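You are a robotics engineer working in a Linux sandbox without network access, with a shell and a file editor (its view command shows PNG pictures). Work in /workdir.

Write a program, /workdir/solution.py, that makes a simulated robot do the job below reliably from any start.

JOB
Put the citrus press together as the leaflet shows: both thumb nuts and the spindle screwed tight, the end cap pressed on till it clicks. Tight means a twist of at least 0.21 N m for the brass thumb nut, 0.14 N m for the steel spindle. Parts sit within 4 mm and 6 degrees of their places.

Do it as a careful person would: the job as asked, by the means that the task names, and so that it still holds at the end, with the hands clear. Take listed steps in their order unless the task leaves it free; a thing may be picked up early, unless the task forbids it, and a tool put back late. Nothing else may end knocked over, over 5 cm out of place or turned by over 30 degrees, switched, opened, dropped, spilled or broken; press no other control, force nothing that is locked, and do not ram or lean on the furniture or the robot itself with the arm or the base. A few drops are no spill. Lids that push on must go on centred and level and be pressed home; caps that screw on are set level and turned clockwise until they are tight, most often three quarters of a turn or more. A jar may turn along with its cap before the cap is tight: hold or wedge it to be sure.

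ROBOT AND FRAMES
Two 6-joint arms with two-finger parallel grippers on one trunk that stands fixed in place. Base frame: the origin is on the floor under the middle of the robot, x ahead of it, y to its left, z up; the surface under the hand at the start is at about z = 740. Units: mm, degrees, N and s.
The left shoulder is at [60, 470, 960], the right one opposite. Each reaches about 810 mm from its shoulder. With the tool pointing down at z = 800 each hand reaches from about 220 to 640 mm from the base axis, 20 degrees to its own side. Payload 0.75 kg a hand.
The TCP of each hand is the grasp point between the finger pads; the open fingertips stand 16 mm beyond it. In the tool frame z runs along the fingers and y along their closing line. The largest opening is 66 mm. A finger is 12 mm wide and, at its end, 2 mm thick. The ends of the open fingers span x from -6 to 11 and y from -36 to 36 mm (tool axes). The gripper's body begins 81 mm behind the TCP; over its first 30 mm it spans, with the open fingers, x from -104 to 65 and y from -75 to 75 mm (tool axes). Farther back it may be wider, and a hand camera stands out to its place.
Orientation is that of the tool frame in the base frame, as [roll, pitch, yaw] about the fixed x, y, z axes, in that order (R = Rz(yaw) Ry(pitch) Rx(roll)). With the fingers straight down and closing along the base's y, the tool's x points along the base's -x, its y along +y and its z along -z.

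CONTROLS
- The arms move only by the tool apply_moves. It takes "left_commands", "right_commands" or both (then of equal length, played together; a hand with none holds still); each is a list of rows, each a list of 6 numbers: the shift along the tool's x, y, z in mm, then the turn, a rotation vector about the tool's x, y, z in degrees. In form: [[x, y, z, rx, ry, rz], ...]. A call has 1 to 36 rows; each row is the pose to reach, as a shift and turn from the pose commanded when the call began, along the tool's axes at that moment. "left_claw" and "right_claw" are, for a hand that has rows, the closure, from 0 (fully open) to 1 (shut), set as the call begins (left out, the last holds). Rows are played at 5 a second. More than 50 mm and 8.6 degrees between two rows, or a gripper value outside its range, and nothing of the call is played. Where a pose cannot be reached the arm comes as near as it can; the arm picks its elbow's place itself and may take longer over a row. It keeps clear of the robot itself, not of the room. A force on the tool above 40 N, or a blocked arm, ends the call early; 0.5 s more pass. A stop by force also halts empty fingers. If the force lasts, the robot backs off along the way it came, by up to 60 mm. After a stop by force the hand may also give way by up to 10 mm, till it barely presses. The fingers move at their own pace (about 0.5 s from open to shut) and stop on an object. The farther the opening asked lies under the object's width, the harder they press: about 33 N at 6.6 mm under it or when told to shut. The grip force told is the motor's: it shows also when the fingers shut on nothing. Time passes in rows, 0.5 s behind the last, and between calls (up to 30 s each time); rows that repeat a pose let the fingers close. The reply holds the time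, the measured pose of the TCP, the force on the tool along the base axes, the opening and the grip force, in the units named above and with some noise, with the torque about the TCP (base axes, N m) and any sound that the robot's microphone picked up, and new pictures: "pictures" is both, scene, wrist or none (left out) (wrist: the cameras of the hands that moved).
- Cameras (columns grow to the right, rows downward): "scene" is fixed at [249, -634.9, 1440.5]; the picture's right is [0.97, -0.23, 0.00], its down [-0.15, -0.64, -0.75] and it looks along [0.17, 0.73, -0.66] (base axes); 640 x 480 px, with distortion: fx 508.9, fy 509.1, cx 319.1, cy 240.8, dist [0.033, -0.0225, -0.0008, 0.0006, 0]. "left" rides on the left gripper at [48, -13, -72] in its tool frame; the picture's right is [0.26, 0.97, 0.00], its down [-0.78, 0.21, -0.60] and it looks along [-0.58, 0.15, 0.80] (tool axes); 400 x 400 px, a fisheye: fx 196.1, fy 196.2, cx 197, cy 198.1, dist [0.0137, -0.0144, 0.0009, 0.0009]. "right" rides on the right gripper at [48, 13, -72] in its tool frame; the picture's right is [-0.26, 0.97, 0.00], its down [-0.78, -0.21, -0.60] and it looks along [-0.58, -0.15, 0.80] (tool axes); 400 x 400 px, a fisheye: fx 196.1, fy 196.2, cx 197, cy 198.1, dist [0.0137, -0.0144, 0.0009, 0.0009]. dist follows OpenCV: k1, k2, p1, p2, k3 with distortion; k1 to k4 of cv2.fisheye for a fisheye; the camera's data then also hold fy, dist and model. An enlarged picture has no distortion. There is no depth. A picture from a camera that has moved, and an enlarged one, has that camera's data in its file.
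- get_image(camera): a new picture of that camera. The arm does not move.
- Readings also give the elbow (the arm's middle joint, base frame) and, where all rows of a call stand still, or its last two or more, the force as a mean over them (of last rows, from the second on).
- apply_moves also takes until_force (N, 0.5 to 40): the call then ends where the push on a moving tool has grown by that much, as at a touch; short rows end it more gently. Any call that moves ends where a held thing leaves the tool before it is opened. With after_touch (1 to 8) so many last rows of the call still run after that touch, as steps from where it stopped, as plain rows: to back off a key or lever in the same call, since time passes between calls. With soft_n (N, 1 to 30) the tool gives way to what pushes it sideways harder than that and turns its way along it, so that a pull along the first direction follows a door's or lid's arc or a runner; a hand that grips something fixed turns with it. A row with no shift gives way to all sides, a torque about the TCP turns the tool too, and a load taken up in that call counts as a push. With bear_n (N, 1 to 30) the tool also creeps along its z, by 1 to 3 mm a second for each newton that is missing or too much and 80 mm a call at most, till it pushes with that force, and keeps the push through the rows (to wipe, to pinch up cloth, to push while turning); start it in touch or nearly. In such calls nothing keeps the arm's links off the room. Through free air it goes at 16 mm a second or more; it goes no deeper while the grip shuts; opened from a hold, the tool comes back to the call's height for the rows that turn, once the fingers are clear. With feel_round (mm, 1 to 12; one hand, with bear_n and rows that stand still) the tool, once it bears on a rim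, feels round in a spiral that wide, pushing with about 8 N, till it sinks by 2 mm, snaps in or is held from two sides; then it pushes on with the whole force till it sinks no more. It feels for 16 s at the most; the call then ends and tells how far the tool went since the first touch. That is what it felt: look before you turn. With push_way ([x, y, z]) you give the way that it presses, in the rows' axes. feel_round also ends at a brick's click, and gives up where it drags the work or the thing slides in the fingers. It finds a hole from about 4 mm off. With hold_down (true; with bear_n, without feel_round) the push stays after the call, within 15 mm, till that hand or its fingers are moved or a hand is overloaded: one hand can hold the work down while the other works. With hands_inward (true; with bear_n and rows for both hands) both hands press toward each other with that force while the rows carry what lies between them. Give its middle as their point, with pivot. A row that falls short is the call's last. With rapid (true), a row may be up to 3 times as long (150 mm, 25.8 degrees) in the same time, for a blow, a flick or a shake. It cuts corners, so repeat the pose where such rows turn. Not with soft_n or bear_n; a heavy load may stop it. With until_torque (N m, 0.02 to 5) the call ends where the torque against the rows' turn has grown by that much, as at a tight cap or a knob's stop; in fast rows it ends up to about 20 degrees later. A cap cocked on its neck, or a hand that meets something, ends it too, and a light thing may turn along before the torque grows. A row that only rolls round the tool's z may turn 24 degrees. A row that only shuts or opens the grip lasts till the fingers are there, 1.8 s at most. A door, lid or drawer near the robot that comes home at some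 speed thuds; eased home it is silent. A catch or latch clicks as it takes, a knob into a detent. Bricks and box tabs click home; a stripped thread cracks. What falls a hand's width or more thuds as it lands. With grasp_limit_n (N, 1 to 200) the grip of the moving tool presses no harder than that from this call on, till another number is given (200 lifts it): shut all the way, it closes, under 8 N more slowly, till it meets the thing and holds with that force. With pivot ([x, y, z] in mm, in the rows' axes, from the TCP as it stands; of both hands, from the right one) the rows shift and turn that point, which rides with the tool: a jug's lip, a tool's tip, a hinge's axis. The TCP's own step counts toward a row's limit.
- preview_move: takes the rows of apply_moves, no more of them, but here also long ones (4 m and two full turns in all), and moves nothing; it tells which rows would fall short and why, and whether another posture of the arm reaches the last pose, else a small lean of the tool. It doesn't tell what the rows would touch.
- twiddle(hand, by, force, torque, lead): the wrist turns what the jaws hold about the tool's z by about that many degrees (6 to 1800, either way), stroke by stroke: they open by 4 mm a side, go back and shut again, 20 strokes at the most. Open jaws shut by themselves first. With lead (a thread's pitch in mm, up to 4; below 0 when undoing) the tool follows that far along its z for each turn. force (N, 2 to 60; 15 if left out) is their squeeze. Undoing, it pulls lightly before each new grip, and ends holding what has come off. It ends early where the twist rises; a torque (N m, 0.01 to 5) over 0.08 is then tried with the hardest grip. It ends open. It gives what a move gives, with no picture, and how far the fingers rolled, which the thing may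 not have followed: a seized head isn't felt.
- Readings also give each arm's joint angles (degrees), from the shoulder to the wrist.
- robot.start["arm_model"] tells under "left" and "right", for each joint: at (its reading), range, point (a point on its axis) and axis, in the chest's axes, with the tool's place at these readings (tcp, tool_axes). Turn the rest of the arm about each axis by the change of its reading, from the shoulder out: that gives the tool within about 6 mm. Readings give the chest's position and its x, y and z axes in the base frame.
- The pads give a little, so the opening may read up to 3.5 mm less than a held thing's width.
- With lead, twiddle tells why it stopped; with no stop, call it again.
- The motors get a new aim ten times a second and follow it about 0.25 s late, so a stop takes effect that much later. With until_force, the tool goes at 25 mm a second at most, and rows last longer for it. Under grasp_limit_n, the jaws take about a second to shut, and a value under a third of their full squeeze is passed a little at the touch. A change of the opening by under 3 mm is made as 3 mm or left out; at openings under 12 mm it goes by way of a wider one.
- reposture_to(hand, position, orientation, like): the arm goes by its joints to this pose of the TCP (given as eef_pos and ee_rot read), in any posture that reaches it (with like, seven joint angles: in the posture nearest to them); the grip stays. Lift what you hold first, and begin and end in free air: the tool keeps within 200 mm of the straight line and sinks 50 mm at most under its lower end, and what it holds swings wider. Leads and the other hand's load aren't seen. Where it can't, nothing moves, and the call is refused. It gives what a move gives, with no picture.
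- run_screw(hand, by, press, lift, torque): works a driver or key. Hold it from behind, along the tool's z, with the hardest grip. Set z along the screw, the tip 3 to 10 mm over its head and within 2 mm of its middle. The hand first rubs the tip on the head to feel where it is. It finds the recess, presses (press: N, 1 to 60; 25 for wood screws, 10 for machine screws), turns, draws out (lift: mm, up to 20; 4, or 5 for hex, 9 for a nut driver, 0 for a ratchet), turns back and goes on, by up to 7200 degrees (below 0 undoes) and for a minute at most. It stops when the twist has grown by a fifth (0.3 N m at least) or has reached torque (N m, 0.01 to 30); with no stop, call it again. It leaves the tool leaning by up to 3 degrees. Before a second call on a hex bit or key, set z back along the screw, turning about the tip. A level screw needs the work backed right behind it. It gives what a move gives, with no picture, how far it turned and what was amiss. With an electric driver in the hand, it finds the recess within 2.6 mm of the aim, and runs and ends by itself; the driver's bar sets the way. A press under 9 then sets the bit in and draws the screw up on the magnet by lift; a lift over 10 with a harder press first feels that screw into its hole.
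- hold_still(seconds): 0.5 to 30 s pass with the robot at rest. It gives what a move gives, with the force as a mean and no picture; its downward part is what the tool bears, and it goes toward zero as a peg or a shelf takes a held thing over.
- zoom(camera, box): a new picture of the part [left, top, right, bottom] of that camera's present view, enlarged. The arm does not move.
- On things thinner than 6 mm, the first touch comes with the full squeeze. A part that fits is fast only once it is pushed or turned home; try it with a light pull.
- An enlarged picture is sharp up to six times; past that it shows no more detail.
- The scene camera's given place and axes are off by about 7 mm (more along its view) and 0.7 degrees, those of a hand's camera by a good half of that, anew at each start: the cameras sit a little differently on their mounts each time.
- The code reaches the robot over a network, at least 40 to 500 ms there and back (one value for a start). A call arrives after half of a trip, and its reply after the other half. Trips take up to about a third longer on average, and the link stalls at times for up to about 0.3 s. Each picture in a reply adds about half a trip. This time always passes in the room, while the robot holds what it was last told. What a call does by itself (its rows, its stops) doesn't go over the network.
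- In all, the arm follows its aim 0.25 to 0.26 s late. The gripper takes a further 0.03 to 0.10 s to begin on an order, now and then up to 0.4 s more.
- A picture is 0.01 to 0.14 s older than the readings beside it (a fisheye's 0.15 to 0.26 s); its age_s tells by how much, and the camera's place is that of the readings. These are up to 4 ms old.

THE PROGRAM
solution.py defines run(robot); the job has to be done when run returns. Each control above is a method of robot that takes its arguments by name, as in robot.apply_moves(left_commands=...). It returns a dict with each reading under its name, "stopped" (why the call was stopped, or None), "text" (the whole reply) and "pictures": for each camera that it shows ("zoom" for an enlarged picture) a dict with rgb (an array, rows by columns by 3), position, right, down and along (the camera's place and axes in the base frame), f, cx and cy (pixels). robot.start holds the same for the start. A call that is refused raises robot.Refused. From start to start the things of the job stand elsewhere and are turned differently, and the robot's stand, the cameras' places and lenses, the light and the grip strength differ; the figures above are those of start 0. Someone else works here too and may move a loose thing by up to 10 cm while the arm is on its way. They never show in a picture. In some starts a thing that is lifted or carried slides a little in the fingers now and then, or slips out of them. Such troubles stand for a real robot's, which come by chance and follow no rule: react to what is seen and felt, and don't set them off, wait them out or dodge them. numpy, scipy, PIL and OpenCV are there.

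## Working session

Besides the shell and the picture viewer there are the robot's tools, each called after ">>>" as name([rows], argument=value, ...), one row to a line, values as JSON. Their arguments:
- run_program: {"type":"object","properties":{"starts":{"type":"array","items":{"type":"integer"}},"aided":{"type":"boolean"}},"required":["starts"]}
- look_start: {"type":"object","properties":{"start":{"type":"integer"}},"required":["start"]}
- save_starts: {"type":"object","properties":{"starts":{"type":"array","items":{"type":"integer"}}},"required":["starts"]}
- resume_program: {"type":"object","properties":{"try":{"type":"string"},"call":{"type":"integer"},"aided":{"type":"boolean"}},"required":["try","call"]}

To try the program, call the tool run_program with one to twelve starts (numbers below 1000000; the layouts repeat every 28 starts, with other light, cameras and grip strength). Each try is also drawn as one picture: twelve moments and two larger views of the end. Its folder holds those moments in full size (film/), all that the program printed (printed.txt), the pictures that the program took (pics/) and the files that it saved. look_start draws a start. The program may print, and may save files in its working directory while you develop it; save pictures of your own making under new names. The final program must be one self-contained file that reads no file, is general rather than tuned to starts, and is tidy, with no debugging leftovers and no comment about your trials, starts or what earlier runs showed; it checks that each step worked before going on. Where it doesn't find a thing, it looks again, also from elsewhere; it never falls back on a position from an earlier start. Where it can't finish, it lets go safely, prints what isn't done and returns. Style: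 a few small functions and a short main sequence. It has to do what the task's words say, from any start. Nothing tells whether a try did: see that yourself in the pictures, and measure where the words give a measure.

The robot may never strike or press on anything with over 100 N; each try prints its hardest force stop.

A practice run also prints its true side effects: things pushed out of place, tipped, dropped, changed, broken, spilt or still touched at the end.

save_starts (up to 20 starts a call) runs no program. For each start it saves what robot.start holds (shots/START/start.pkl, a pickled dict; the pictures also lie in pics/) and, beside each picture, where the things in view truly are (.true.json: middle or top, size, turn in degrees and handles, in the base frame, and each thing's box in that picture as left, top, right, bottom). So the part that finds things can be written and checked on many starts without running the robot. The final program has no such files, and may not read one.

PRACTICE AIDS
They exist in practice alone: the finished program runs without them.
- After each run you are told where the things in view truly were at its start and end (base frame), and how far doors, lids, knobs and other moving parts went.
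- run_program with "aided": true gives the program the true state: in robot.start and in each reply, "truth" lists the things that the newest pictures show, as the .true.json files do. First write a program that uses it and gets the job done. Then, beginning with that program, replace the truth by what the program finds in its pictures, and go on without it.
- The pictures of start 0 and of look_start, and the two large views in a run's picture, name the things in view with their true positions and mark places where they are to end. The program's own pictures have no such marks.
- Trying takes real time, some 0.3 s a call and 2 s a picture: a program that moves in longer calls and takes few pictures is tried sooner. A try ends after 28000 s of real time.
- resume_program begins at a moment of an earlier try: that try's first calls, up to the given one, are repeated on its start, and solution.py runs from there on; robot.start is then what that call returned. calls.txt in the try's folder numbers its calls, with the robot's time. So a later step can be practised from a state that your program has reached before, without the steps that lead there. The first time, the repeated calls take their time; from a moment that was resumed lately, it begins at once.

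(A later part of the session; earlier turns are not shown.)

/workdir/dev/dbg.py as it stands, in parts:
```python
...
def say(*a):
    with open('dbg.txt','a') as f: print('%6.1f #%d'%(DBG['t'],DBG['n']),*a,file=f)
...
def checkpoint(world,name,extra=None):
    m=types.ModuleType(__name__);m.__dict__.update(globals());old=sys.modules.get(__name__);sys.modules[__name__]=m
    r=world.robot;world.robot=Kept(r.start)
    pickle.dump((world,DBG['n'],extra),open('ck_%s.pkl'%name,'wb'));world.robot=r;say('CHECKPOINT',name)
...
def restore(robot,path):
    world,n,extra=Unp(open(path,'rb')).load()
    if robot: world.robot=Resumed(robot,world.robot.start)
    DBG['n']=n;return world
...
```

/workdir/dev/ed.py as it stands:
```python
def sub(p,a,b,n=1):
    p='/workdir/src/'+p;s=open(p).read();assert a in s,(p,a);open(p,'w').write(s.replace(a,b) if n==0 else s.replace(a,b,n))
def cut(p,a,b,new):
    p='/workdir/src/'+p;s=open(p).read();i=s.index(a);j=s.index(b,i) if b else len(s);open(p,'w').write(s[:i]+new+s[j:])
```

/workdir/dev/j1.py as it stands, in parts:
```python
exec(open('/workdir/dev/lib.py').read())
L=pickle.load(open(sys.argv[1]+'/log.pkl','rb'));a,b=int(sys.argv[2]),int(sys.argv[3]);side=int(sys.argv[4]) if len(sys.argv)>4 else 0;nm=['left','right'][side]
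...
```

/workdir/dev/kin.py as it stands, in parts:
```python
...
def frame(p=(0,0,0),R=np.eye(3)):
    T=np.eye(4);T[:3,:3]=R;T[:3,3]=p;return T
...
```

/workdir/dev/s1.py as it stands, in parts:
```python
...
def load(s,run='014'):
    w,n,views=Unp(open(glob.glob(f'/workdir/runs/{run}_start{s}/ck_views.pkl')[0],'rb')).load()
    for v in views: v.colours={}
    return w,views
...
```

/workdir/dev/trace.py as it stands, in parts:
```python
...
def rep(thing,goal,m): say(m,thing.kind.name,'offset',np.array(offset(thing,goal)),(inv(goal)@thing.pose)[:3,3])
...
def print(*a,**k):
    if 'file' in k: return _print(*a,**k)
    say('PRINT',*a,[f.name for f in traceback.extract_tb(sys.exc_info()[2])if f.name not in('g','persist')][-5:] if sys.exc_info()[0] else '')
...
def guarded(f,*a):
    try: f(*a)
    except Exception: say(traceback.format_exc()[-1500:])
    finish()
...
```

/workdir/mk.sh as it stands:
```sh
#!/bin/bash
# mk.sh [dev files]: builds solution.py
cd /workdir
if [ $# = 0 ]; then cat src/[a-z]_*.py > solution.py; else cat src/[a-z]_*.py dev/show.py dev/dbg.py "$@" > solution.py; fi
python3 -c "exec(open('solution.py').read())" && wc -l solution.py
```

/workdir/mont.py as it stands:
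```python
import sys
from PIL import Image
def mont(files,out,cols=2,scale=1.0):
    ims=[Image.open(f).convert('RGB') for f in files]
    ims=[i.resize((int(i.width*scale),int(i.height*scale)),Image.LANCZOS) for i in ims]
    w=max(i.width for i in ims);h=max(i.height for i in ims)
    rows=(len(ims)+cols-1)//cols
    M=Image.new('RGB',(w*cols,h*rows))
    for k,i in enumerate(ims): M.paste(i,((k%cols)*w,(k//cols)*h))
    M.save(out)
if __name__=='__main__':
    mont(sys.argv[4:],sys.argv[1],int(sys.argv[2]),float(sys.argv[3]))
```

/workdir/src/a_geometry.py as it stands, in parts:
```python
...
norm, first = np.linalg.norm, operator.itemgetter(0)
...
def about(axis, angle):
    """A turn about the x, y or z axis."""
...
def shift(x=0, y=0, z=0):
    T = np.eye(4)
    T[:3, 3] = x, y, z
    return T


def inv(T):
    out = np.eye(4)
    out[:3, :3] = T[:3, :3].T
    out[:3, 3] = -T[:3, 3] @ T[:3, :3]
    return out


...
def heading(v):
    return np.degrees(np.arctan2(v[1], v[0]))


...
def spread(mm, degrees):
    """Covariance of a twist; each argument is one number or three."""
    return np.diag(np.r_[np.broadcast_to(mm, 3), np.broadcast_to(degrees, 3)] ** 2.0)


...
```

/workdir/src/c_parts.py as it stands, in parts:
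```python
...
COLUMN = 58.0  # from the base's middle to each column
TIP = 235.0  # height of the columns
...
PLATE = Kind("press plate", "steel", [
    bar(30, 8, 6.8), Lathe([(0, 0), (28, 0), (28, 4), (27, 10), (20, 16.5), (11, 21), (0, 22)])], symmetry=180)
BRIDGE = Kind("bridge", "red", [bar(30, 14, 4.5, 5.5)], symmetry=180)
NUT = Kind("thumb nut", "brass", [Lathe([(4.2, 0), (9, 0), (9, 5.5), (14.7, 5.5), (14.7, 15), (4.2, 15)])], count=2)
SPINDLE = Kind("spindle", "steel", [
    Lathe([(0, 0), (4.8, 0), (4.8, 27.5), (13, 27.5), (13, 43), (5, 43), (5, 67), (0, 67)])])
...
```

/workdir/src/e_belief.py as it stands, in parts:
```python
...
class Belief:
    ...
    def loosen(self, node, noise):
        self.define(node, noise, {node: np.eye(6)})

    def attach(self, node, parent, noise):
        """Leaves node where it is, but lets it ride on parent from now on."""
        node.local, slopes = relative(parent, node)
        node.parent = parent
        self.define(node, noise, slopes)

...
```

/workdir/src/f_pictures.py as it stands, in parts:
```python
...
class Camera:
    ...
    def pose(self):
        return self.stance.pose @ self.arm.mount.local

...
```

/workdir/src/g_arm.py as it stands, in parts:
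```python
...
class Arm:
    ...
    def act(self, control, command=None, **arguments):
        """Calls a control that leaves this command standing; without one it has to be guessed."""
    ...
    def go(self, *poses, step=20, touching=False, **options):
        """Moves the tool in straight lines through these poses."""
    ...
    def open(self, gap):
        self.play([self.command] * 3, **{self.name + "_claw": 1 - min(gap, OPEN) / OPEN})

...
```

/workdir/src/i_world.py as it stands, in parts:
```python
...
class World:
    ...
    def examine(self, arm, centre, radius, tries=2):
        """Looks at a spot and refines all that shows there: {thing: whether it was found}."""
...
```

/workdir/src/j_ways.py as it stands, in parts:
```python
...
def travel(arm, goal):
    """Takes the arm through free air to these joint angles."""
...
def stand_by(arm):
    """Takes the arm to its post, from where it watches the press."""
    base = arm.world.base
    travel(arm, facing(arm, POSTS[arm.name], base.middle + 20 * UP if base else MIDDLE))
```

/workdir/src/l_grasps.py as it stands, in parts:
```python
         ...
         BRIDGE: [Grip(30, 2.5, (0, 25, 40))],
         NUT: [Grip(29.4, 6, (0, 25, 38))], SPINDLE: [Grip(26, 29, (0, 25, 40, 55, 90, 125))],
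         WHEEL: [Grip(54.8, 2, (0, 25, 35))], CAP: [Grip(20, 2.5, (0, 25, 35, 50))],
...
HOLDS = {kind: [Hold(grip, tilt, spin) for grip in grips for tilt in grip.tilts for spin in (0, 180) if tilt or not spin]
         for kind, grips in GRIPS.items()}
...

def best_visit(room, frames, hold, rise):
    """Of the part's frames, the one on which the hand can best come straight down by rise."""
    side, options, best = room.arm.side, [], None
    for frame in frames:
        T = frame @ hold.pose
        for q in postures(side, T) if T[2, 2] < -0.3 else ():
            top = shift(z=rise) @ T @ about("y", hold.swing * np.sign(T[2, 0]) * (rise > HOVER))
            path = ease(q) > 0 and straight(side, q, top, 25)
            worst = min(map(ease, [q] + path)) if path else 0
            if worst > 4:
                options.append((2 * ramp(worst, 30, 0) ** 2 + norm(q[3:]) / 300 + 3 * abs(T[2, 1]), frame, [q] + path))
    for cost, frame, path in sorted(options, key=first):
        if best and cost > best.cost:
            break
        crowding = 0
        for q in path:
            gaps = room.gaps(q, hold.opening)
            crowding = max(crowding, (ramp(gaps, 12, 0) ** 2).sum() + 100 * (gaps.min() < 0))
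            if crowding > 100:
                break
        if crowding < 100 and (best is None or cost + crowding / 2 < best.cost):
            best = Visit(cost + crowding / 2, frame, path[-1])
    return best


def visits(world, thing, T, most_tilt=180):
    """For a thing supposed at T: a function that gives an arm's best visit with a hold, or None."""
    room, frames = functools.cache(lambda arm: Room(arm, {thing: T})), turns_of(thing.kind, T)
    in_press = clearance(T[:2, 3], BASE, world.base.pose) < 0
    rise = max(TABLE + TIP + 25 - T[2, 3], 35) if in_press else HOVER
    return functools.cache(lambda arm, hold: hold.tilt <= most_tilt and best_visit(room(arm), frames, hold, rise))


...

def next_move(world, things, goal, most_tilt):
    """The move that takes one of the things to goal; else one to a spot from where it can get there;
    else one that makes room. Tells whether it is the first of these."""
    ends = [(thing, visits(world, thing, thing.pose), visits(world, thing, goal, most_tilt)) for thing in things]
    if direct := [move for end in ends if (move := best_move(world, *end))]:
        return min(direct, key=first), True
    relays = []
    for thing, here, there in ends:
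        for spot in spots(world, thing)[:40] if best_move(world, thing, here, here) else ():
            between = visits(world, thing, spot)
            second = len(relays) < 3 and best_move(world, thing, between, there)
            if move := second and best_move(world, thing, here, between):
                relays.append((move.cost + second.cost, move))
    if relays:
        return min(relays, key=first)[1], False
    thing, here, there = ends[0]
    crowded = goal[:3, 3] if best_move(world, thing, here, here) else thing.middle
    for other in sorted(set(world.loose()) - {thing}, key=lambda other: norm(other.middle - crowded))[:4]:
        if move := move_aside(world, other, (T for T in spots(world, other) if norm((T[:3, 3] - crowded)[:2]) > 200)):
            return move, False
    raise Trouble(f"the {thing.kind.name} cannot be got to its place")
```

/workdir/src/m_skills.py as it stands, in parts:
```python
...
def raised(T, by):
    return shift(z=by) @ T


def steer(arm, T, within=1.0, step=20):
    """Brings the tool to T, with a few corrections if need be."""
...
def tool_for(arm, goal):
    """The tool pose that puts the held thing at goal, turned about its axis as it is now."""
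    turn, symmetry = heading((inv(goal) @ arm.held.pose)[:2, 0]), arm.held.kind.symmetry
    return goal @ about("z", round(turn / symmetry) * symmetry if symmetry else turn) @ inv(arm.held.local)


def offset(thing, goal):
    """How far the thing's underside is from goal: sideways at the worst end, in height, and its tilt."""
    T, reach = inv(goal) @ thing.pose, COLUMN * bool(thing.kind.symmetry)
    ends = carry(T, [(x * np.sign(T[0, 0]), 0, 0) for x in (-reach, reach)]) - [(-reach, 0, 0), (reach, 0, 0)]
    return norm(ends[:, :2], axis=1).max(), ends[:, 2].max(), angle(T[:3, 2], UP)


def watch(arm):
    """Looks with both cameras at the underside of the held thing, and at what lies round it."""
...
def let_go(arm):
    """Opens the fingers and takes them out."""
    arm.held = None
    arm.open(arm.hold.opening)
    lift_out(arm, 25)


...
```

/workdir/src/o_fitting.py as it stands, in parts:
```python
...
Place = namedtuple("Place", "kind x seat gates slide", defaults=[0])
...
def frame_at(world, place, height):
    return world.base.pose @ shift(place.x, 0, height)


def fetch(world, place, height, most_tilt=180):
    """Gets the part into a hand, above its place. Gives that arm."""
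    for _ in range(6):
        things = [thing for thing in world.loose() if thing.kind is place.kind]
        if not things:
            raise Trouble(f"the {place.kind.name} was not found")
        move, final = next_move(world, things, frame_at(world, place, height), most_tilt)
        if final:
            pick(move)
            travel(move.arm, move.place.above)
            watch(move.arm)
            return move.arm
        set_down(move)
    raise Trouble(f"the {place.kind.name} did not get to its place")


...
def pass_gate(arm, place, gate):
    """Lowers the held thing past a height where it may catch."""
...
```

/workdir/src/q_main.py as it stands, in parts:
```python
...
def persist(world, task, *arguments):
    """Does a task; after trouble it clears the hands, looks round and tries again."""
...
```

```bash
cd /workdir; sed -n 44,62p runs/024_start1/dbg.txt | cut -c1-200; python3 mont.py v/a.png 4 1 runs/024_start1/v0{849,853,854,859,860,894}.jpg runs/024_start1/v1{041,109}.jpg
```

```text
1117.8 #842     go l by [ -2.2   1.  -15.6] err [ 1.8 -1.   1.1] 0.19 F [ 0. -0.  2.] T
1117.8 #843   look r r30 base 0.83 n202 s0.5; X spring 0.31 n88 s0.5
1117.8 #844   look r r40 base 0.85 n166 s0.6; X spring 0.31 n84 s0.4
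1117.8 #845   look r r54 base 0.80 n165 s0.3; spring 0.44 n83 s0.7
1117.8 #846   look l r30 base 0.94 n107 s1.8; spring 0.51 n141 s2.7
1120.9 #847     go l by [ 0.8 -0.1 -4.4] err [ 0.7  0.5 -0.7] 0.29 F [-3.  3. -3.] 
1122.6 #848     go l by [ -0.7  -0.6 -10.3] err [ 1.8 -0.8  1.4] 0.13 F [-1.  1.  2.] T
1122.6 #849   look r r30 base 0.82 n190 s0.5; spring 0.43 n82 s1.0
1122.6 #850   look l r30 base 0.94 n89 s0.5; spring 0.54 n134 s2.4
1122.6 #850  gate 206.5 spring offset [ 0.42 -4.91  2.66] [-0.18 -0.38 -4.91]
1127.5 #851     go l by [ -2.3   1.8 -82.7] err [ 0.7 -0.2 -0.2] 0.58 F [-5.  3.  5.] T
1129.1 #852     go l by [-0.7  0.1 -8.8] err [ 1.2 -0.2  3.7] 0.40 F [-9.  6. 14.] T
1129.1 #853   look r r30 base 0.79 n244 s1.3; bracket 0.74 n237 s2.4; X reamer 0.33 n49 s2.2; cone 0.46 n82 s1.2; sieve 0.60 n98 s3.2; spring 0.50 n33 s0.9
1129.1 #854   cal l 854 None
1129.1 #854   look l r30 bracket 0.83 n205 s2.0; cone 0.89 n32 s2.4; spring 0.55 n128 s1.2
1133.7 #856     go l by [ 0.  0. 25.] err [-0.6  1.1 -0.8] 0.29 F [-0. -0. -3.] 
1136.0 #857     go l by [ -1.3   5.5 125. ] err [ 0.5 -0.3  1. ] 0.55 F [ 0. -1. -4.] 
1139.4 #859   look l r42 base 0.65 n144 s0.6; sleeve 0.87 n53 s0.7; bracket 0.90 n247 s2.0; X reamer 0.38 n96 s2.5; cone 0.62 n129 s3.6; sieve 0.89 n154 s2.1; spring 0.67 n115 s1.5
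1139.4 #860   look r r42 base 0.79 n249 s0.8; bracket 0.79 n161 s1.2; reamer 0.47 n49 s2.6; X cone 0.44 n78 s1.4; sieve 0.69 n100 s4.1; spring 0.52 n49 s1.1
```

View /workdir/v/a.png

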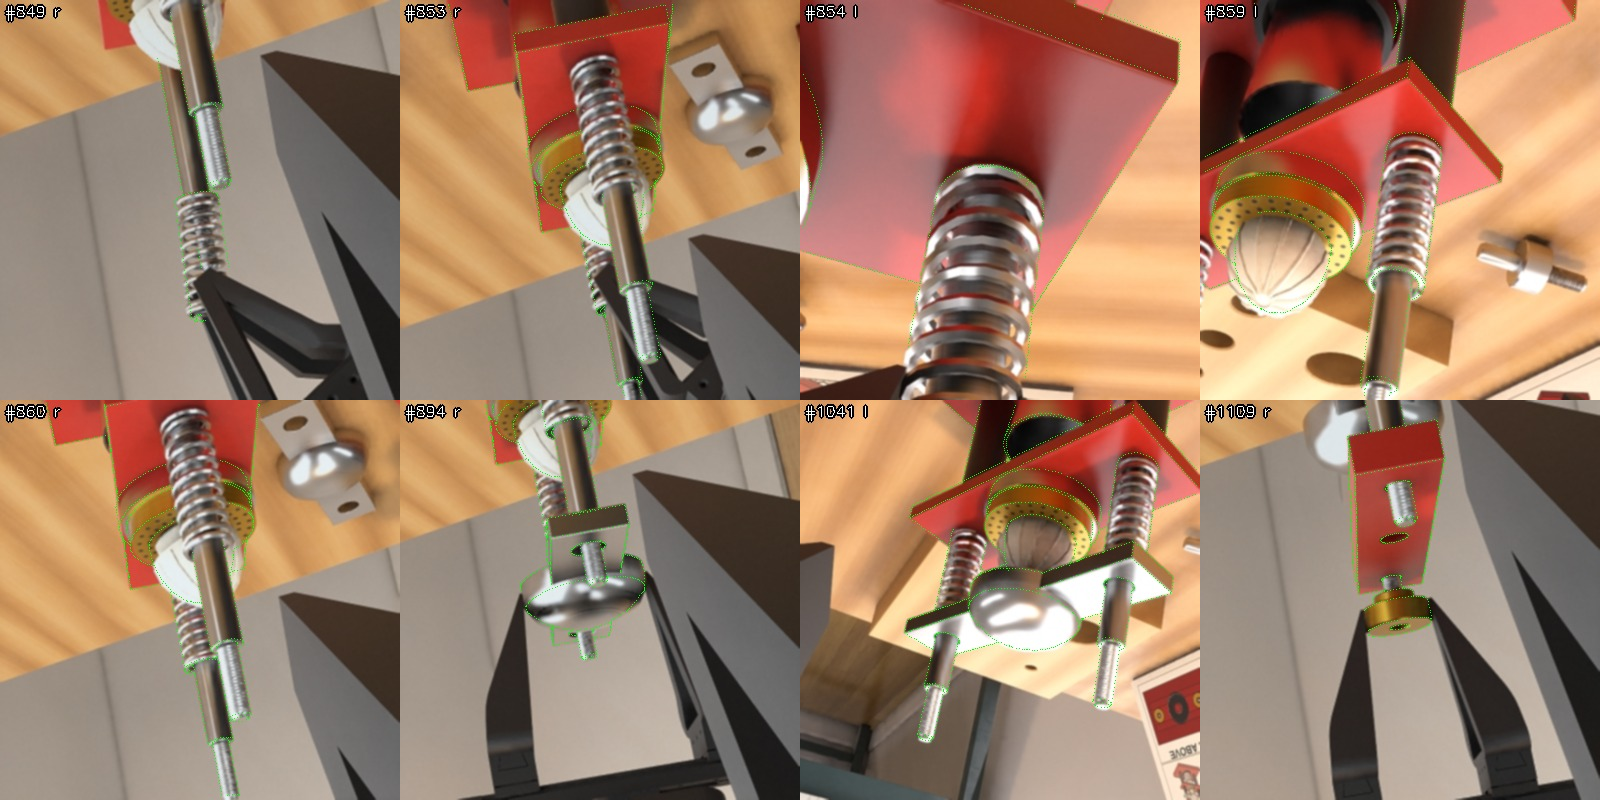

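```bash
cd /workdir; ls runs/024_start1/pics | head -5; ls runs/024_start1/film; sed -n 790,860p runs/024_start1/calls.txt | tr '\n' ';' | cut -c1-900; python3 - <<'EOF'
import cv2,glob,numpy as np
fs=['runs/023_start1/v0%d.jpg'%k for k in (749,750,788,789,794,795)]+['runs/024_start1/v0%d.jpg'%k for k in (845,849,853,859)]
ims=[cv2.imread('/workdir/'+f) for f in fs]
ims=[cv2.resize(i,(320,320)) if i is not None else np.zeros((320,320,3),np.uint8) for i in ims]
cv2.imwrite('/workdir/v/a.png',np.vstack([np.hstack(ims[:5]),np.hstack(ims[5:])]))
EOF
grep -n "reamer" runs/023_start1/dbg.txt | tail -12 | cut -c1-200
```

```text
1000_zoom.json
1000_zoom.png
1001_zoom.json
1001_zoom.png
1002_zoom.json
00_720s.png
01_758s.png
02_799s.png
03_899s.png
04_947s.png
05_998s.png
06_1054s.png
07_1110s.png
08_1169s.png
09_1296s.png
10_1367s.png
11_1400s.png
790 1039.3 s apply_moves;791 1041.2 s apply_moves;792 1043.4 s apply_moves;793 1046.3 s apply_moves;794 1046.5 s zoom;795 1047.2 s zoom;796 1054.1 s apply_moves;797 1055.3 s apply_moves;798 1055.5 s zoom;799 1057.4 s apply_moves;800 1057.5 s zoom;801 1058.8 s apply_moves;802 1059.8 s apply_moves;803 1061.5 s apply_moves;804 1062.6 s apply_moves;805 1063.7 s apply_moves;806 1065.3 s apply_moves;807 1066.8 s apply_moves;808 1068.5 s apply_moves;809 1068.6 s zoom;810 1071.7 s apply_moves;811 1071.8 s zoom;812 1073.6 s apply_moves;813 1073.8 s zoom;814 1075.0 s apply_moves;815 1076.5 s apply_moves;816 1077.9 s apply_moves;817 1079.8 s apply_moves;818 1081.5 s apply_moves;819 1081.6 s zoom;820 1084.7 s apply_moves;821 1092.8 s apply_moves;822 1094.2 s apply_moves;823 1094.4 s zoom;824 1096.2 s apply_moves;825 1096.3 s zoom;826 1098.2 s apply_moves;827 1099.2 s apply_moves;828 1100.9 s apply_m
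179: 968.8 #740  gate 131.5 reamer offset [ 0.75 -6.34  0.58] [-0.47  0.58 -6.34]
181: 971.7 #742   look r r30 base 0.86 n282 s0.8; bracket 0.79 n228 s2.5; reamer 0.61 n44 s0.3; cone 0.66 n97 s1.2; sieve 0.68 n100 s1.0
183: 971.7 #743   look l r30 bracket 0.78 n104 s2.6; X reamer 0.43 n211 s1.3; cone 0.84 n143 s1.2; sieve 0.82 n231 s0.8
184: 971.7 #744   look l r40 base 0.70 n87 s1.6; bracket 0.69 n169 s2.0; reamer 0.50 n127 s1.3; cone 0.78 n113 s0.5; sieve 0.84 n132 s0.5
187: 982.3 #749   look l r42 base 0.86 n313 s1.1; sleeve 0.93 n42 s0.5; bracket 0.91 n348 s2.2; reamer 0.60 n87 s1.0; cone 0.70 n133 s0.8; sieve 0.90 n149 s1.0
188: 982.3 #750   look r r42 base 0.85 n333 s1.4; sleeve 0.83 n18 s0.3; bracket 0.82 n255 s2.1; reamer 0.67 n56 s0.5; cone 0.54 n101 s0.5; sieve 0.73 n107 s0.5
189: 982.3 #750 DONE reamer offset [1.4  0.09 3.31] [-0.08 -1.4   0.09]
190: 982.3 #750 CHECKPOINT reamer
225:1027.6 #784   look l r54 base 0.93 n70 s0.5; reamer 0.60 n24 s0.8; spring 0.47 n119 s1.3
230:1036.0 #788   look l r30 base 0.90 n73 s1.1; sleeve 0.98 n52 s0.9; bracket 0.90 n206 s1.5; reamer 0.55 n90 s0.7; cone 0.60 n106 s0.9; sieve 0.94 n141 s0.9; spring 0.56 n111 s1.1
234:1046.1 #794   look l r42 base 0.81 n96 s1.3; sleeve 0.93 n30 s0.3; bracket 0.91 n210 s1.3; reamer 0.55 n85 s0.6; cone 0.65 n79 s0.8; sieve 0.94 n120 s0.8; spring 0.67 n116 s0.8
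235:1046.1 #795   look r r42 base 0.78 n301 s1.1; sleeve 0.94 n63 s0.8; bracket 0.81 n235 s2.4; reamer 0.80 n45 s1.3; cone 0.53 n85 s0.9; sieve 0.70 n93 s1.3; spring 0.58 n110 s1.2
```

View /workdir/v/a.png

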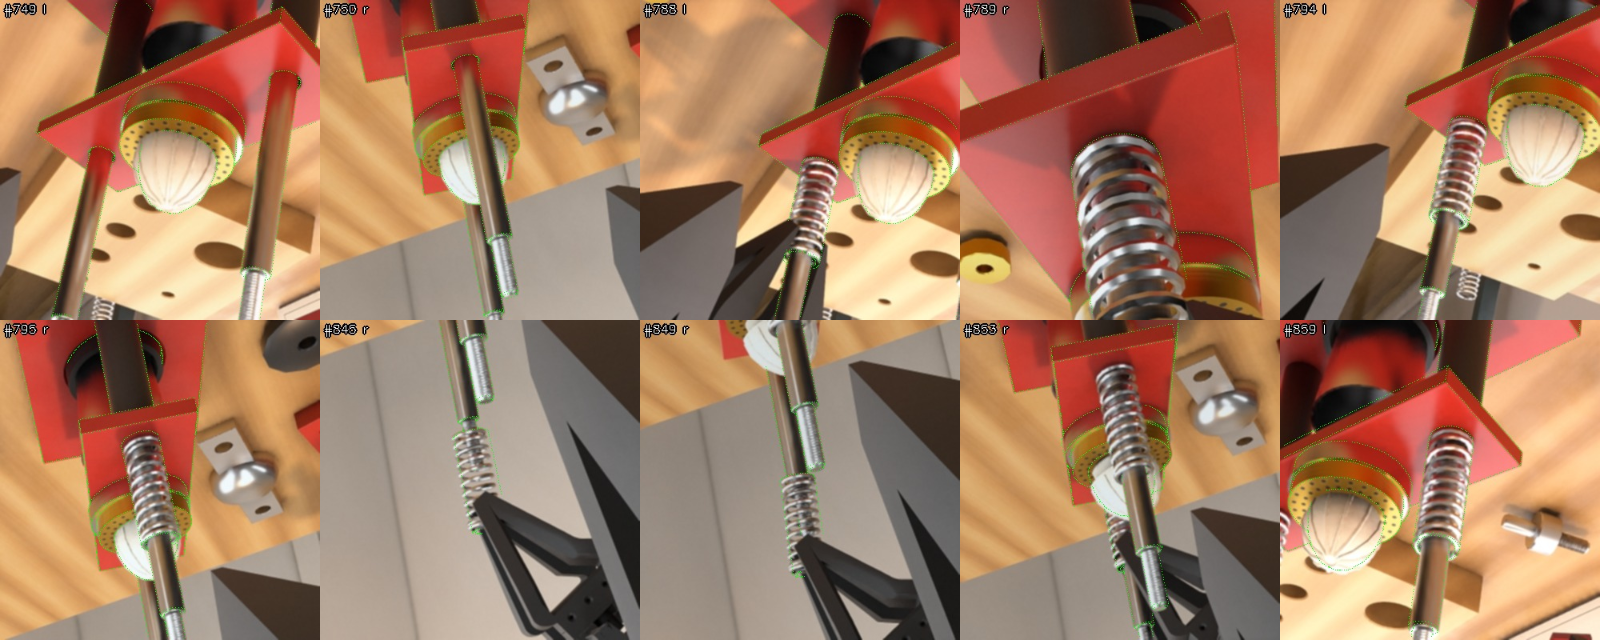

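```bash
cd /workdir; python3 - <<'EOF'
import cv2,glob,numpy as np
def crop(f,x,y,w=130):
    i=cv2.imread('/workdir/'+f);return cv2.resize(i[y:y+w,x:x+w],(390,390),interpolation=cv2.INTER_CUBIC)
ims=[crop('runs/023_start1/v0795.jpg',130,210),crop('runs/024_start1/v0849.jpg',110,0),crop('runs/024_start1/v0853.jpg',145,140),crop('runs/024_start1/v0860.jpg',135,100)]
i2=[cv2.resize(cv2.imread('/workdir/runs/023_start1/pics/'+f),(390,390)) for f in []]
ims2=[crop('runs/023_start1/v0749.jpg',140,110,180),crop('runs/023_start1/v0794.jpg',220,70,180),crop('runs/024_start1/v0859.jpg',0,160,180),crop('runs/024_start1/v1041.jpg',150,50,180)]
cv2.imwrite('/workdir/v/a.png',np.vstack([np.hstack(ims),np.hstack(ims2)]))
EOF
python3 - <<'EOF'
import pickle,numpy as np
np.set_printoptions(precision=1,suppress=True,linewidth=200)
L=pickle.load(open('/workdir/runs/024_start1/log.pkl','rb'))
for c,k,b,r,n in L:
    if 846<=n<=857: print(n,r['left_ft_force'],r['left_ft_torque'],r['left_finger_gap'],r['left_eef_pos'],[l for l in r['text'].split('\n') if not any(l.startswith(p) for p in('left','right','chest','time'))][:3])
EOF
```

```text
847 [-3.0, 3.2, -2.7] [-0.09, -0.09, -0.03] 18.7 [430.1, 178.2, 1002.9] []
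848 [-1.2, 0.7, 1.7] [0.08, 0.09, 0.03] 18.7 [431.4, 177.2, 994.0] []
851 [-5.2, 3.0, 4.8] [0.09, 0.22, 0.1] 18.5 [432.1, 181.8, 911.8] []
852 [-8.8, 6.4, 14.0] [0.14, 0.21, 0.09] 18.5 [432.7, 182.2, 906.6] []
855 [-0.1, 1.1, 2.1] [0.06, 0.04, 0.07] 35.5 [432.2, 180.8, 903.2] []
856 [-0.5, -0.3, -3.3] [-0.03, -0.1, -0.02] 35.5 [430.7, 181.2, 927.2] []
857 [0.4, -0.8, -4.2] [-0.05, -0.15, -0.02] 35.5 [426.2, 182.0, 1053.3] []
```

View /workdir/v/a.png

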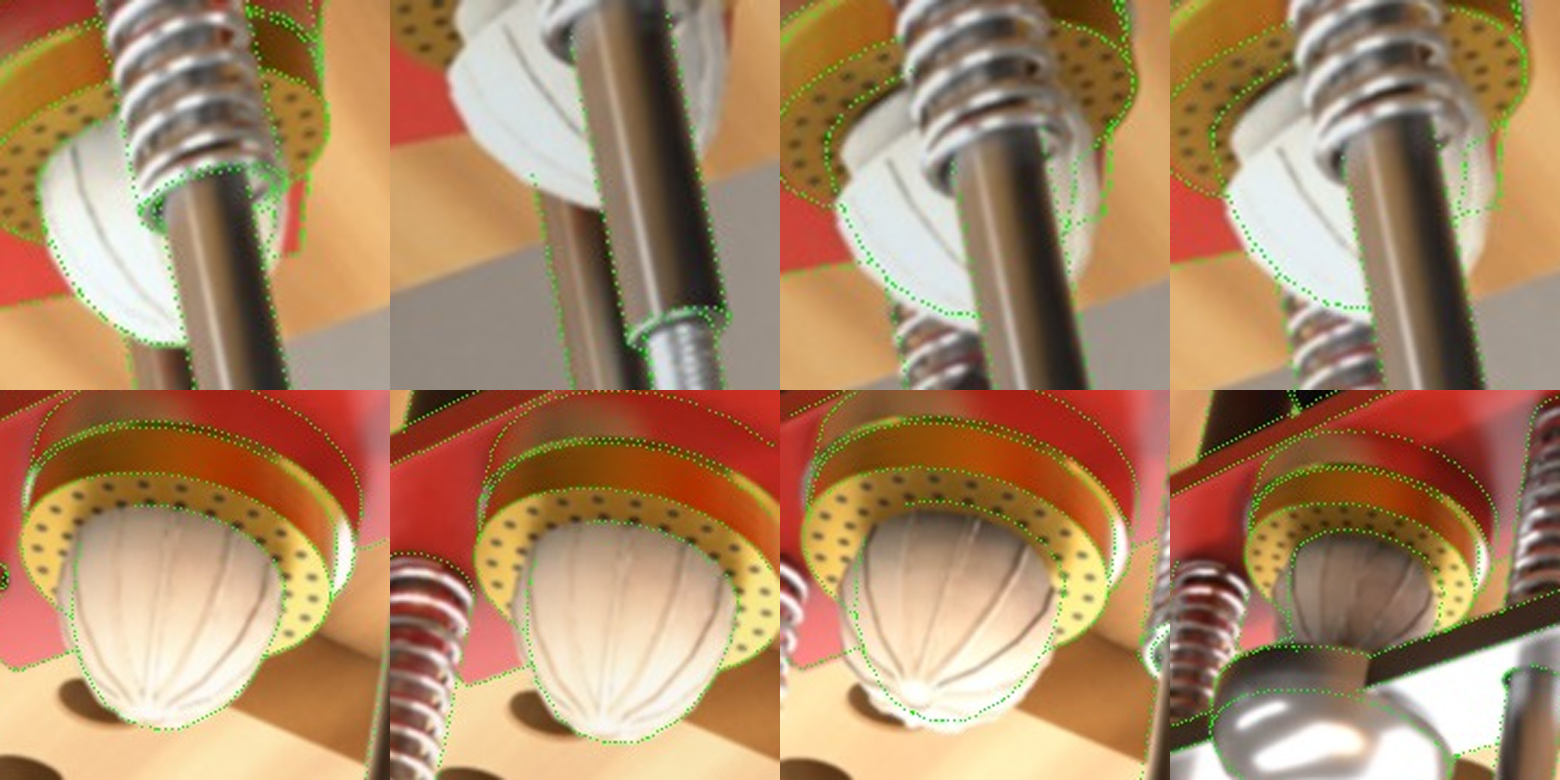

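```bash
cd /workdir; ls runs/024_start1/pics | grep png | sort -n | head -3; ls runs/023_start1/pics | grep png | sort -n | head -3; python3 - <<'EOF'
import cv2,glob,numpy as np
a=[cv2.imread(f) for f in sorted(glob.glob('/workdir/runs/024_start1/film/0[5-7]*'))+sorted(glob.glob('/workdir/runs/023_start1/film/1[01]*'))]
print([i.shape for i in a],sorted(glob.glob('/workdir/runs/023_start1/film/*')))
cv2.imwrite('/workdir/v/a.png',np.hstack([cv2.resize(i[200:300,250:330],None,fx=4,fy=4,interpolation=cv2.INTER_CUBIC) for i in a]))
EOF
```

```text
849_zoom.png
853_zoom.png
855_zoom.png
614_zoom.png
615_zoom.png
616_zoom.png
[(400, 640, 3), (400, 640, 3), (400, 640, 3), (400, 640, 3), (400, 640, 3)] ['/workdir/runs/023_start1/film/00_720s.png', '/workdir/runs/023_start1/film/01_758s.png', '/workdir/runs/023_start1/film/02_799s.png', '/workdir/runs/023_start1/film/03_799s.png', '/workdir/runs/023_start1/film/04_846s.png', '/workdir/runs/023_start1/film/05_899s.png', '/workdir/runs/023_start1/film/06_947s.png', '/workdir/runs/023_start1/film/07_997s.png', '/workdir/runs/023_start1/film/08_1055s.png', '/workdir/runs/023_start1/film/09_1055s.png', '/workdir/runs/023_start1/film/10_1112s.png', '/workdir/runs/023_start1/film/11_1121s.png']
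```

View /workdir/v/a.png

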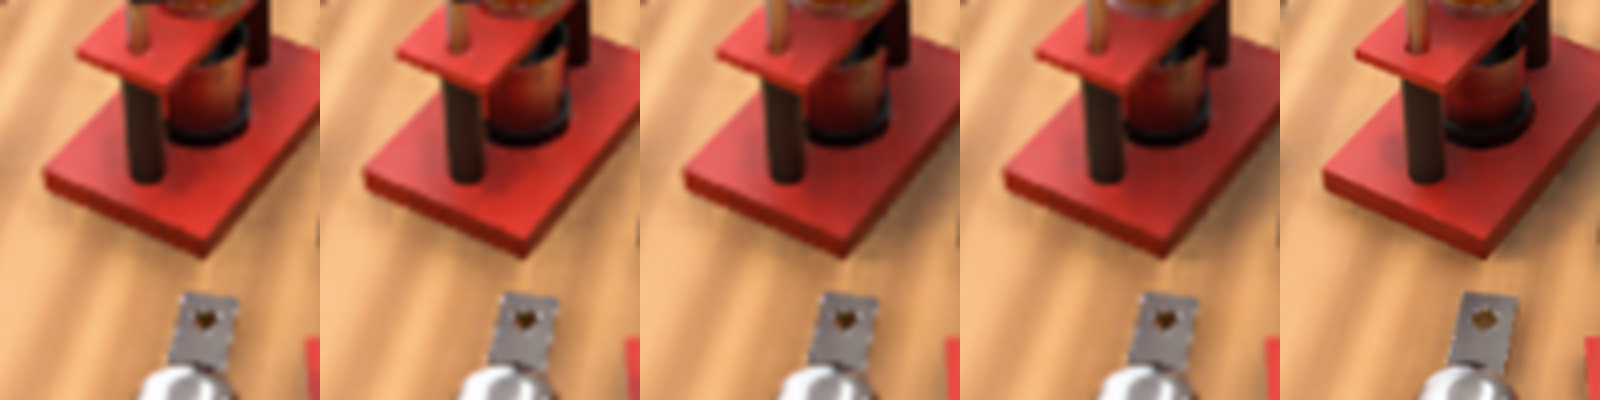

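```bash
cd /workdir; python3 - <<'EOF'
import cv2,glob,numpy as np
a=[cv2.imread(f) for f in sorted(glob.glob('/workdir/runs/024_start1/film/0[5-8]*'))+sorted(glob.glob('/workdir/runs/023_start1/film/07*'))]
cv2.imwrite('/workdir/v/a.png',np.hstack([cv2.resize(i[165:215,272:322],None,fx=6,fy=6,interpolation=cv2.INTER_CUBIC) for i in a]))
EOF
```

```text
(no output)
```

View /workdir/v/a.png

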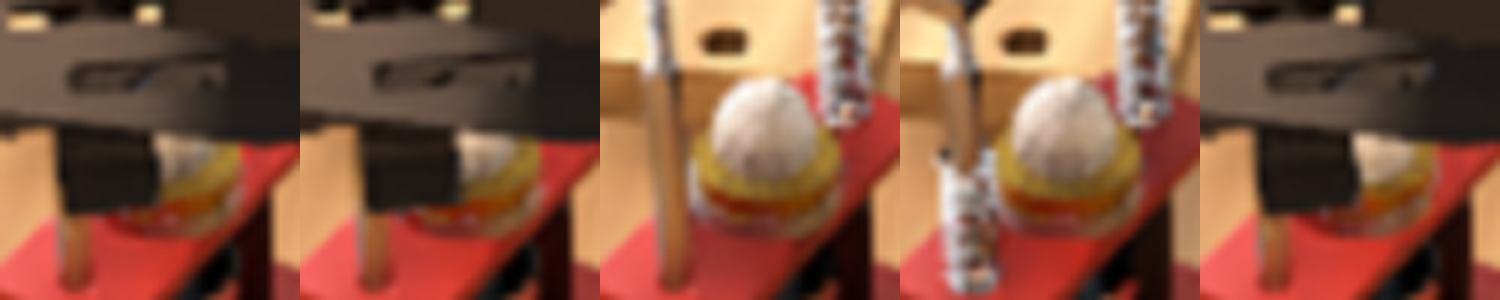

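```bash
cd /workdir; cat > /tmp/e.py <<'EOF'
import sys; sys.path.insert(0,'/workdir/dev')
from ed import *
sub('c_parts.py','(11, 21), (0, 22)])], symmetry=180)','(11, 21), (0, 22)])], symmetry=180, crispness=0.75)')
sub('l_grasps.py','(0, 25, 40, 55, 90, 125)','(0, 25, 40, 55, 70, 90, 125)')
sub('o_fitting.py','def fetch(world, place, height, most_tilt=180):','def fetch(world, place, height):')
sub('o_fitting.py','frame_at(world, place, height), most_tilt)','frame_at(world, place, height))')
sub('l_grasps.py','def visits(world, thing, T, most_tilt=180):','def visits(world, thing, T):')
sub('l_grasps.py','hold.tilt <= most_tilt and best_visit','best_visit')
sub('l_grasps.py','def next_move(world, things, goal, most_tilt):','def next_move(world, things, goal):')
sub('l_grasps.py','thing, goal, most_tilt))','thing, goal))')
EOF
python3 /tmp/e.py
cat > dev/r3.py <<'EOF'
TRIES=2
def extra(r): return [l for l in r['text'].split('\n') if not any(l.startswith(p) for p in('left_','right_','chest','time'))],{k:v for k,v in r.items() if not any(k.startswith(p) for p in('left_','right_','chest','time','text','pictures'))}
def height_of(world,thing,place):
    world.belief.loosen(thing,spread((.5,.5,3),(1,1,0.1)))
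    for a in world.arms[::-1]: world.examine(a,thing.middle,thing.kind.bounds.radius+10,8)
    rep(thing,frame_at(world,place,0),'AT');return offset(thing,frame_at(world,place,0))[1]
def tighten(world,place,seat,torque,lead):
    thing=min(world.things,key=lambda t:norm(t.pose[:3,3]-frame_at(world,place,place.seat)[:3,3])+1000*(t.kind is not place.kind))
    arm,hold=world.arms[0],HOLDS[place.kind][0];h=offset(thing,frame_at(world,place,0))[1]
    true=thing.local;thing.local=shift(place.x,0,h)
    visit=visits(world,thing,thing.pose)(arm,hold);aim=inv(thing.pose)@visit.frame@hold.pose;T=thing.pose@aim;thing.local=true
    travel(arm,visit.above);arm.open(hold.opening);arm.hold=hold
    height_of(world,thing,place);steer(arm,raised(T,12),1.5);height_of(world,thing,place);steer(arm,T,1,8)
    for k,by in enumerate((360,720,720,1080,1800,1800,1800,1800)):
        q0=arm.joints;z0=arm.pose[2,3]
        r=arm.act('twiddle',hand=arm.name,by=by,force=15,torque=torque,lead=lead)
        say('TWIDDLE',by,lead,extra(r),'dq',arm.joints-q0,'dz',arm.pose[2,3]-z0,'gap',arm.gap,r['left_ft_force'],r['left_ft_torque'])
        thing.local=raised(thing.local,-min(lead*by/360,h-seat))
        h0,h=h,height_of(world,thing,place)
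        if k==1 and h0-h>1: lead=round(min((h0-h)/2,4),2)
        if h<seat+.8 and k and h0-h<.5: break
        T=frame_at(world,place,h)@hold.pose;T=shift(*T[:3,3])@about('z',heading(arm.pose[:2,0])-heading(T[:2,0]))@shift(*-T[:3,3])@T
        steer(arm,T,1.5,8)
    let_go(arm);stand_by(arm);height_of(world,thing,place)
def run(robot):
    def main():
        world=restore(robot,'/workdir/runs/024_start1/ck_bridge.pkl')
        for x in (COLUMN,-COLUMN):
            place=Place(NUT,x,229.2,(TIP+1,))
            persist(world,put_in,place);tighten(world,place,220.5,.3,1.5);checkpoint(world,'tight%d'%x)
        place=Place(SPINDLE,0,214,(220.5,))
        arm=fetch(world,place,place.seat);at=functools.partial(frame_at,world,place)
        pass_gate(arm,place,220.5)
        for h in (212,209,206,203):
            arm.go(tool_for(arm,at(h)),step=3,touching=True);watch(arm);rep(arm.held,at(0),'SPINDLE at')
            if offset(arm.held,at(h))[1]>2: break
        thing=arm.held;place=place._replace(seat=offset(thing,at(0))[1])
        world.belief.attach(thing,world.base,spread(1,1.5));let_go(arm);stand_by(arm)
        world.belief.loosen(thing,spread(1,6));height_of(world,thing,place);checkpoint(world,'spindle_in')
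        tighten(world,place,193,.2,2);checkpoint(world,'spindle_tight')
    guarded(main)
EOF
./mk.sh dev/trace.py dev/r3.py
```

```text
2063 solution.py
```

>>> resume_program(try="024_start1", call=1083)

```text
start 1: the program ran to its end; ended at 1400 s after 19 calls; force stops 0; side effects: none; picture: runs/025_start1/film.png
truly, at the start (base frame, mm): press base middle [449.0, 123.0, 857.0], turned -88.0 degrees; black drip dish middle [628.0, 314.0, 747.0], turned -85.0 degrees; juice beaker middle [708.0, 296.0, 770.0], turned 82.0 degrees; wide red bracket middle [539.0, 308.0, 744.0], turned -92.0 degrees; juice cone middle [352.0, -39.0, 754.0], turned -156.0 degrees; brass pip sieve middle [295.0, -163.0, 748.0], turned -110.0 degrees; ribbed reamer middle [314.0, -246.0, 757.0], turned -56.0 degrees; black sleeve middle [642.0, -131.0, 782.0], turned 98.0 degrees; return spring middle [519.0, -287.0, 767.0], turned 11.0 degrees; black sleeve middle [548.0, -28.0, 782.0], turned 60.0 degrees; return spring middle [385.0, -222.0, 767.0], turned 22.0 degrees; domed press plate middle [381.0, 322.0, 751.0], turned -88.0 degrees; narrow red bridge middle [299.0, 342.0, 747.0], turned -78.0 degrees; black handwheel middle [336.0, 193.0, 746.0], turned 79.0 degrees; brass thumb nut middle [357.0, 115.0, 747.0], turned 83.0 degrees; brass thumb nut middle [546.0, 162.0, 747.0], turned 58.0 degrees
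truly, at the end (base frame, mm): press base middle [412.0, 119.0, 857.0], turned -111.0 degrees; black drip dish middle [413.0, 117.0, 761.0], turned -64.0 degrees; juice beaker middle [414.0, 117.0, 788.0], turned 89.0 degrees; wide red bracket middle [413.0, 119.0, 849.0], turned 69.0 degrees; juice cone middle [412.0, 117.0, 847.0], turned -148.0 degrees; brass pip sieve middle [411.0, 118.0, 863.0], turned -41.0 degrees; ribbed reamer middle [410.0, 119.0, 885.0], turned -104.0 degrees; black sleeve middle [434.0, 173.0, 802.0], turned -174.0 degrees; return spring middle [434.0, 172.0, 880.0], turned 12.0 degrees; black sleeve middle [392.0, 65.0, 802.0], turned 43.0 degrees; return spring middle [391.0, 65.0, 880.0], turned 90.0 degrees; domed press plate middle [415.0, 120.0, 947.0], turned -110.0 degrees; narrow red bridge middle [299.0, 342.0, 747.0], turned -78.0 degrees; black handwheel middle [305.0, 185.0, 746.0], turned 79.0 degrees; brass thumb nut middle [286.0, 14.0, 747.0], turned 81.0 degrees; brass thumb nut middle [546.0, 162.0, 747.0], turned 58.0 degrees
```

```bash
cd /workdir; sed -i "s#world=restore(robot,'/workdir/runs/024_start1/ck_bridge.pkl')#world=restore(robot,'/workdir/runs/023_start1/ck_spring-.pkl')\n        for step in STEPS[9:]: persist(world,*step)#" dev/r3.py; ./mk.sh dev/trace.py dev/r3.py
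```

```text
2064 solution.py
```

>>> resume_program(try="023_start1", call=795)

```text
start 1: the program ran to its end; ended at 1976 s after 330 calls; force stops 0; side effects: none; picture: runs/026_start1/film.png
truly, at the start (base frame, mm): press base middle [449.0, 123.0, 857.0], turned -88.0 degrees; black drip dish middle [628.0, 314.0, 747.0], turned -85.0 degrees; juice beaker middle [708.0, 296.0, 770.0], turned 82.0 degrees; wide red bracket middle [539.0, 308.0, 744.0], turned -92.0 degrees; juice cone middle [352.0, -39.0, 754.0], turned -156.0 degrees; brass pip sieve middle [295.0, -163.0, 748.0], turned -110.0 degrees; ribbed reamer middle [314.0, -246.0, 757.0], turned -56.0 degrees; black sleeve middle [642.0, -131.0, 782.0], turned 98.0 degrees; return spring middle [519.0, -287.0, 767.0], turned 11.0 degrees; black sleeve middle [548.0, -28.0, 782.0], turned 60.0 degrees; return spring middle [385.0, -222.0, 767.0], turned 22.0 degrees; domed press plate middle [381.0, 322.0, 751.0], turned -88.0 degrees; narrow red bridge middle [299.0, 342.0, 747.0], turned -78.0 degrees; black handwheel middle [336.0, 193.0, 746.0], turned 79.0 degrees; brass thumb nut middle [357.0, 115.0, 747.0], turned 83.0 degrees; brass thumb nut middle [546.0, 162.0, 747.0], turned 58.0 degrees
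truly, at the end (base frame, mm): press base middle [411.0, 94.0, 857.0], turned -118.0 degrees; black drip dish middle [411.0, 94.0, 761.0], turned -72.0 degrees; juice beaker middle [412.0, 93.0, 788.0], turned 82.0 degrees; wide red bracket middle [411.0, 94.0, 849.0], turned 62.0 degrees; juice cone middle [412.0, 94.0, 848.0], turned -152.0 degrees; brass pip sieve middle [413.0, 95.0, 863.0], turned -45.0 degrees; ribbed reamer middle [413.0, 95.0, 882.0], turned -104.0 degrees; black sleeve middle [438.0, 145.0, 803.0], turned 177.0 degrees; return spring middle [439.0, 146.0, 881.0], turned 7.0 degrees; black sleeve middle [383.0, 43.0, 803.0], turned 36.0 degrees; return spring middle [383.0, 43.0, 881.0], turned 83.0 degrees; domed press plate middle [411.0, 94.0, 919.0], turned -118.0 degrees; narrow red bridge middle [411.0, 95.0, 954.0], turned -119.0 degrees; black handwheel middle [305.0, 185.0, 746.0], turned 79.0 degrees; brass thumb nut middle [438.0, 145.0, 973.0], turned 33.0 degrees; brass thumb nut middle [383.0, 43.0, 974.0], turned -149.0 degrees
```

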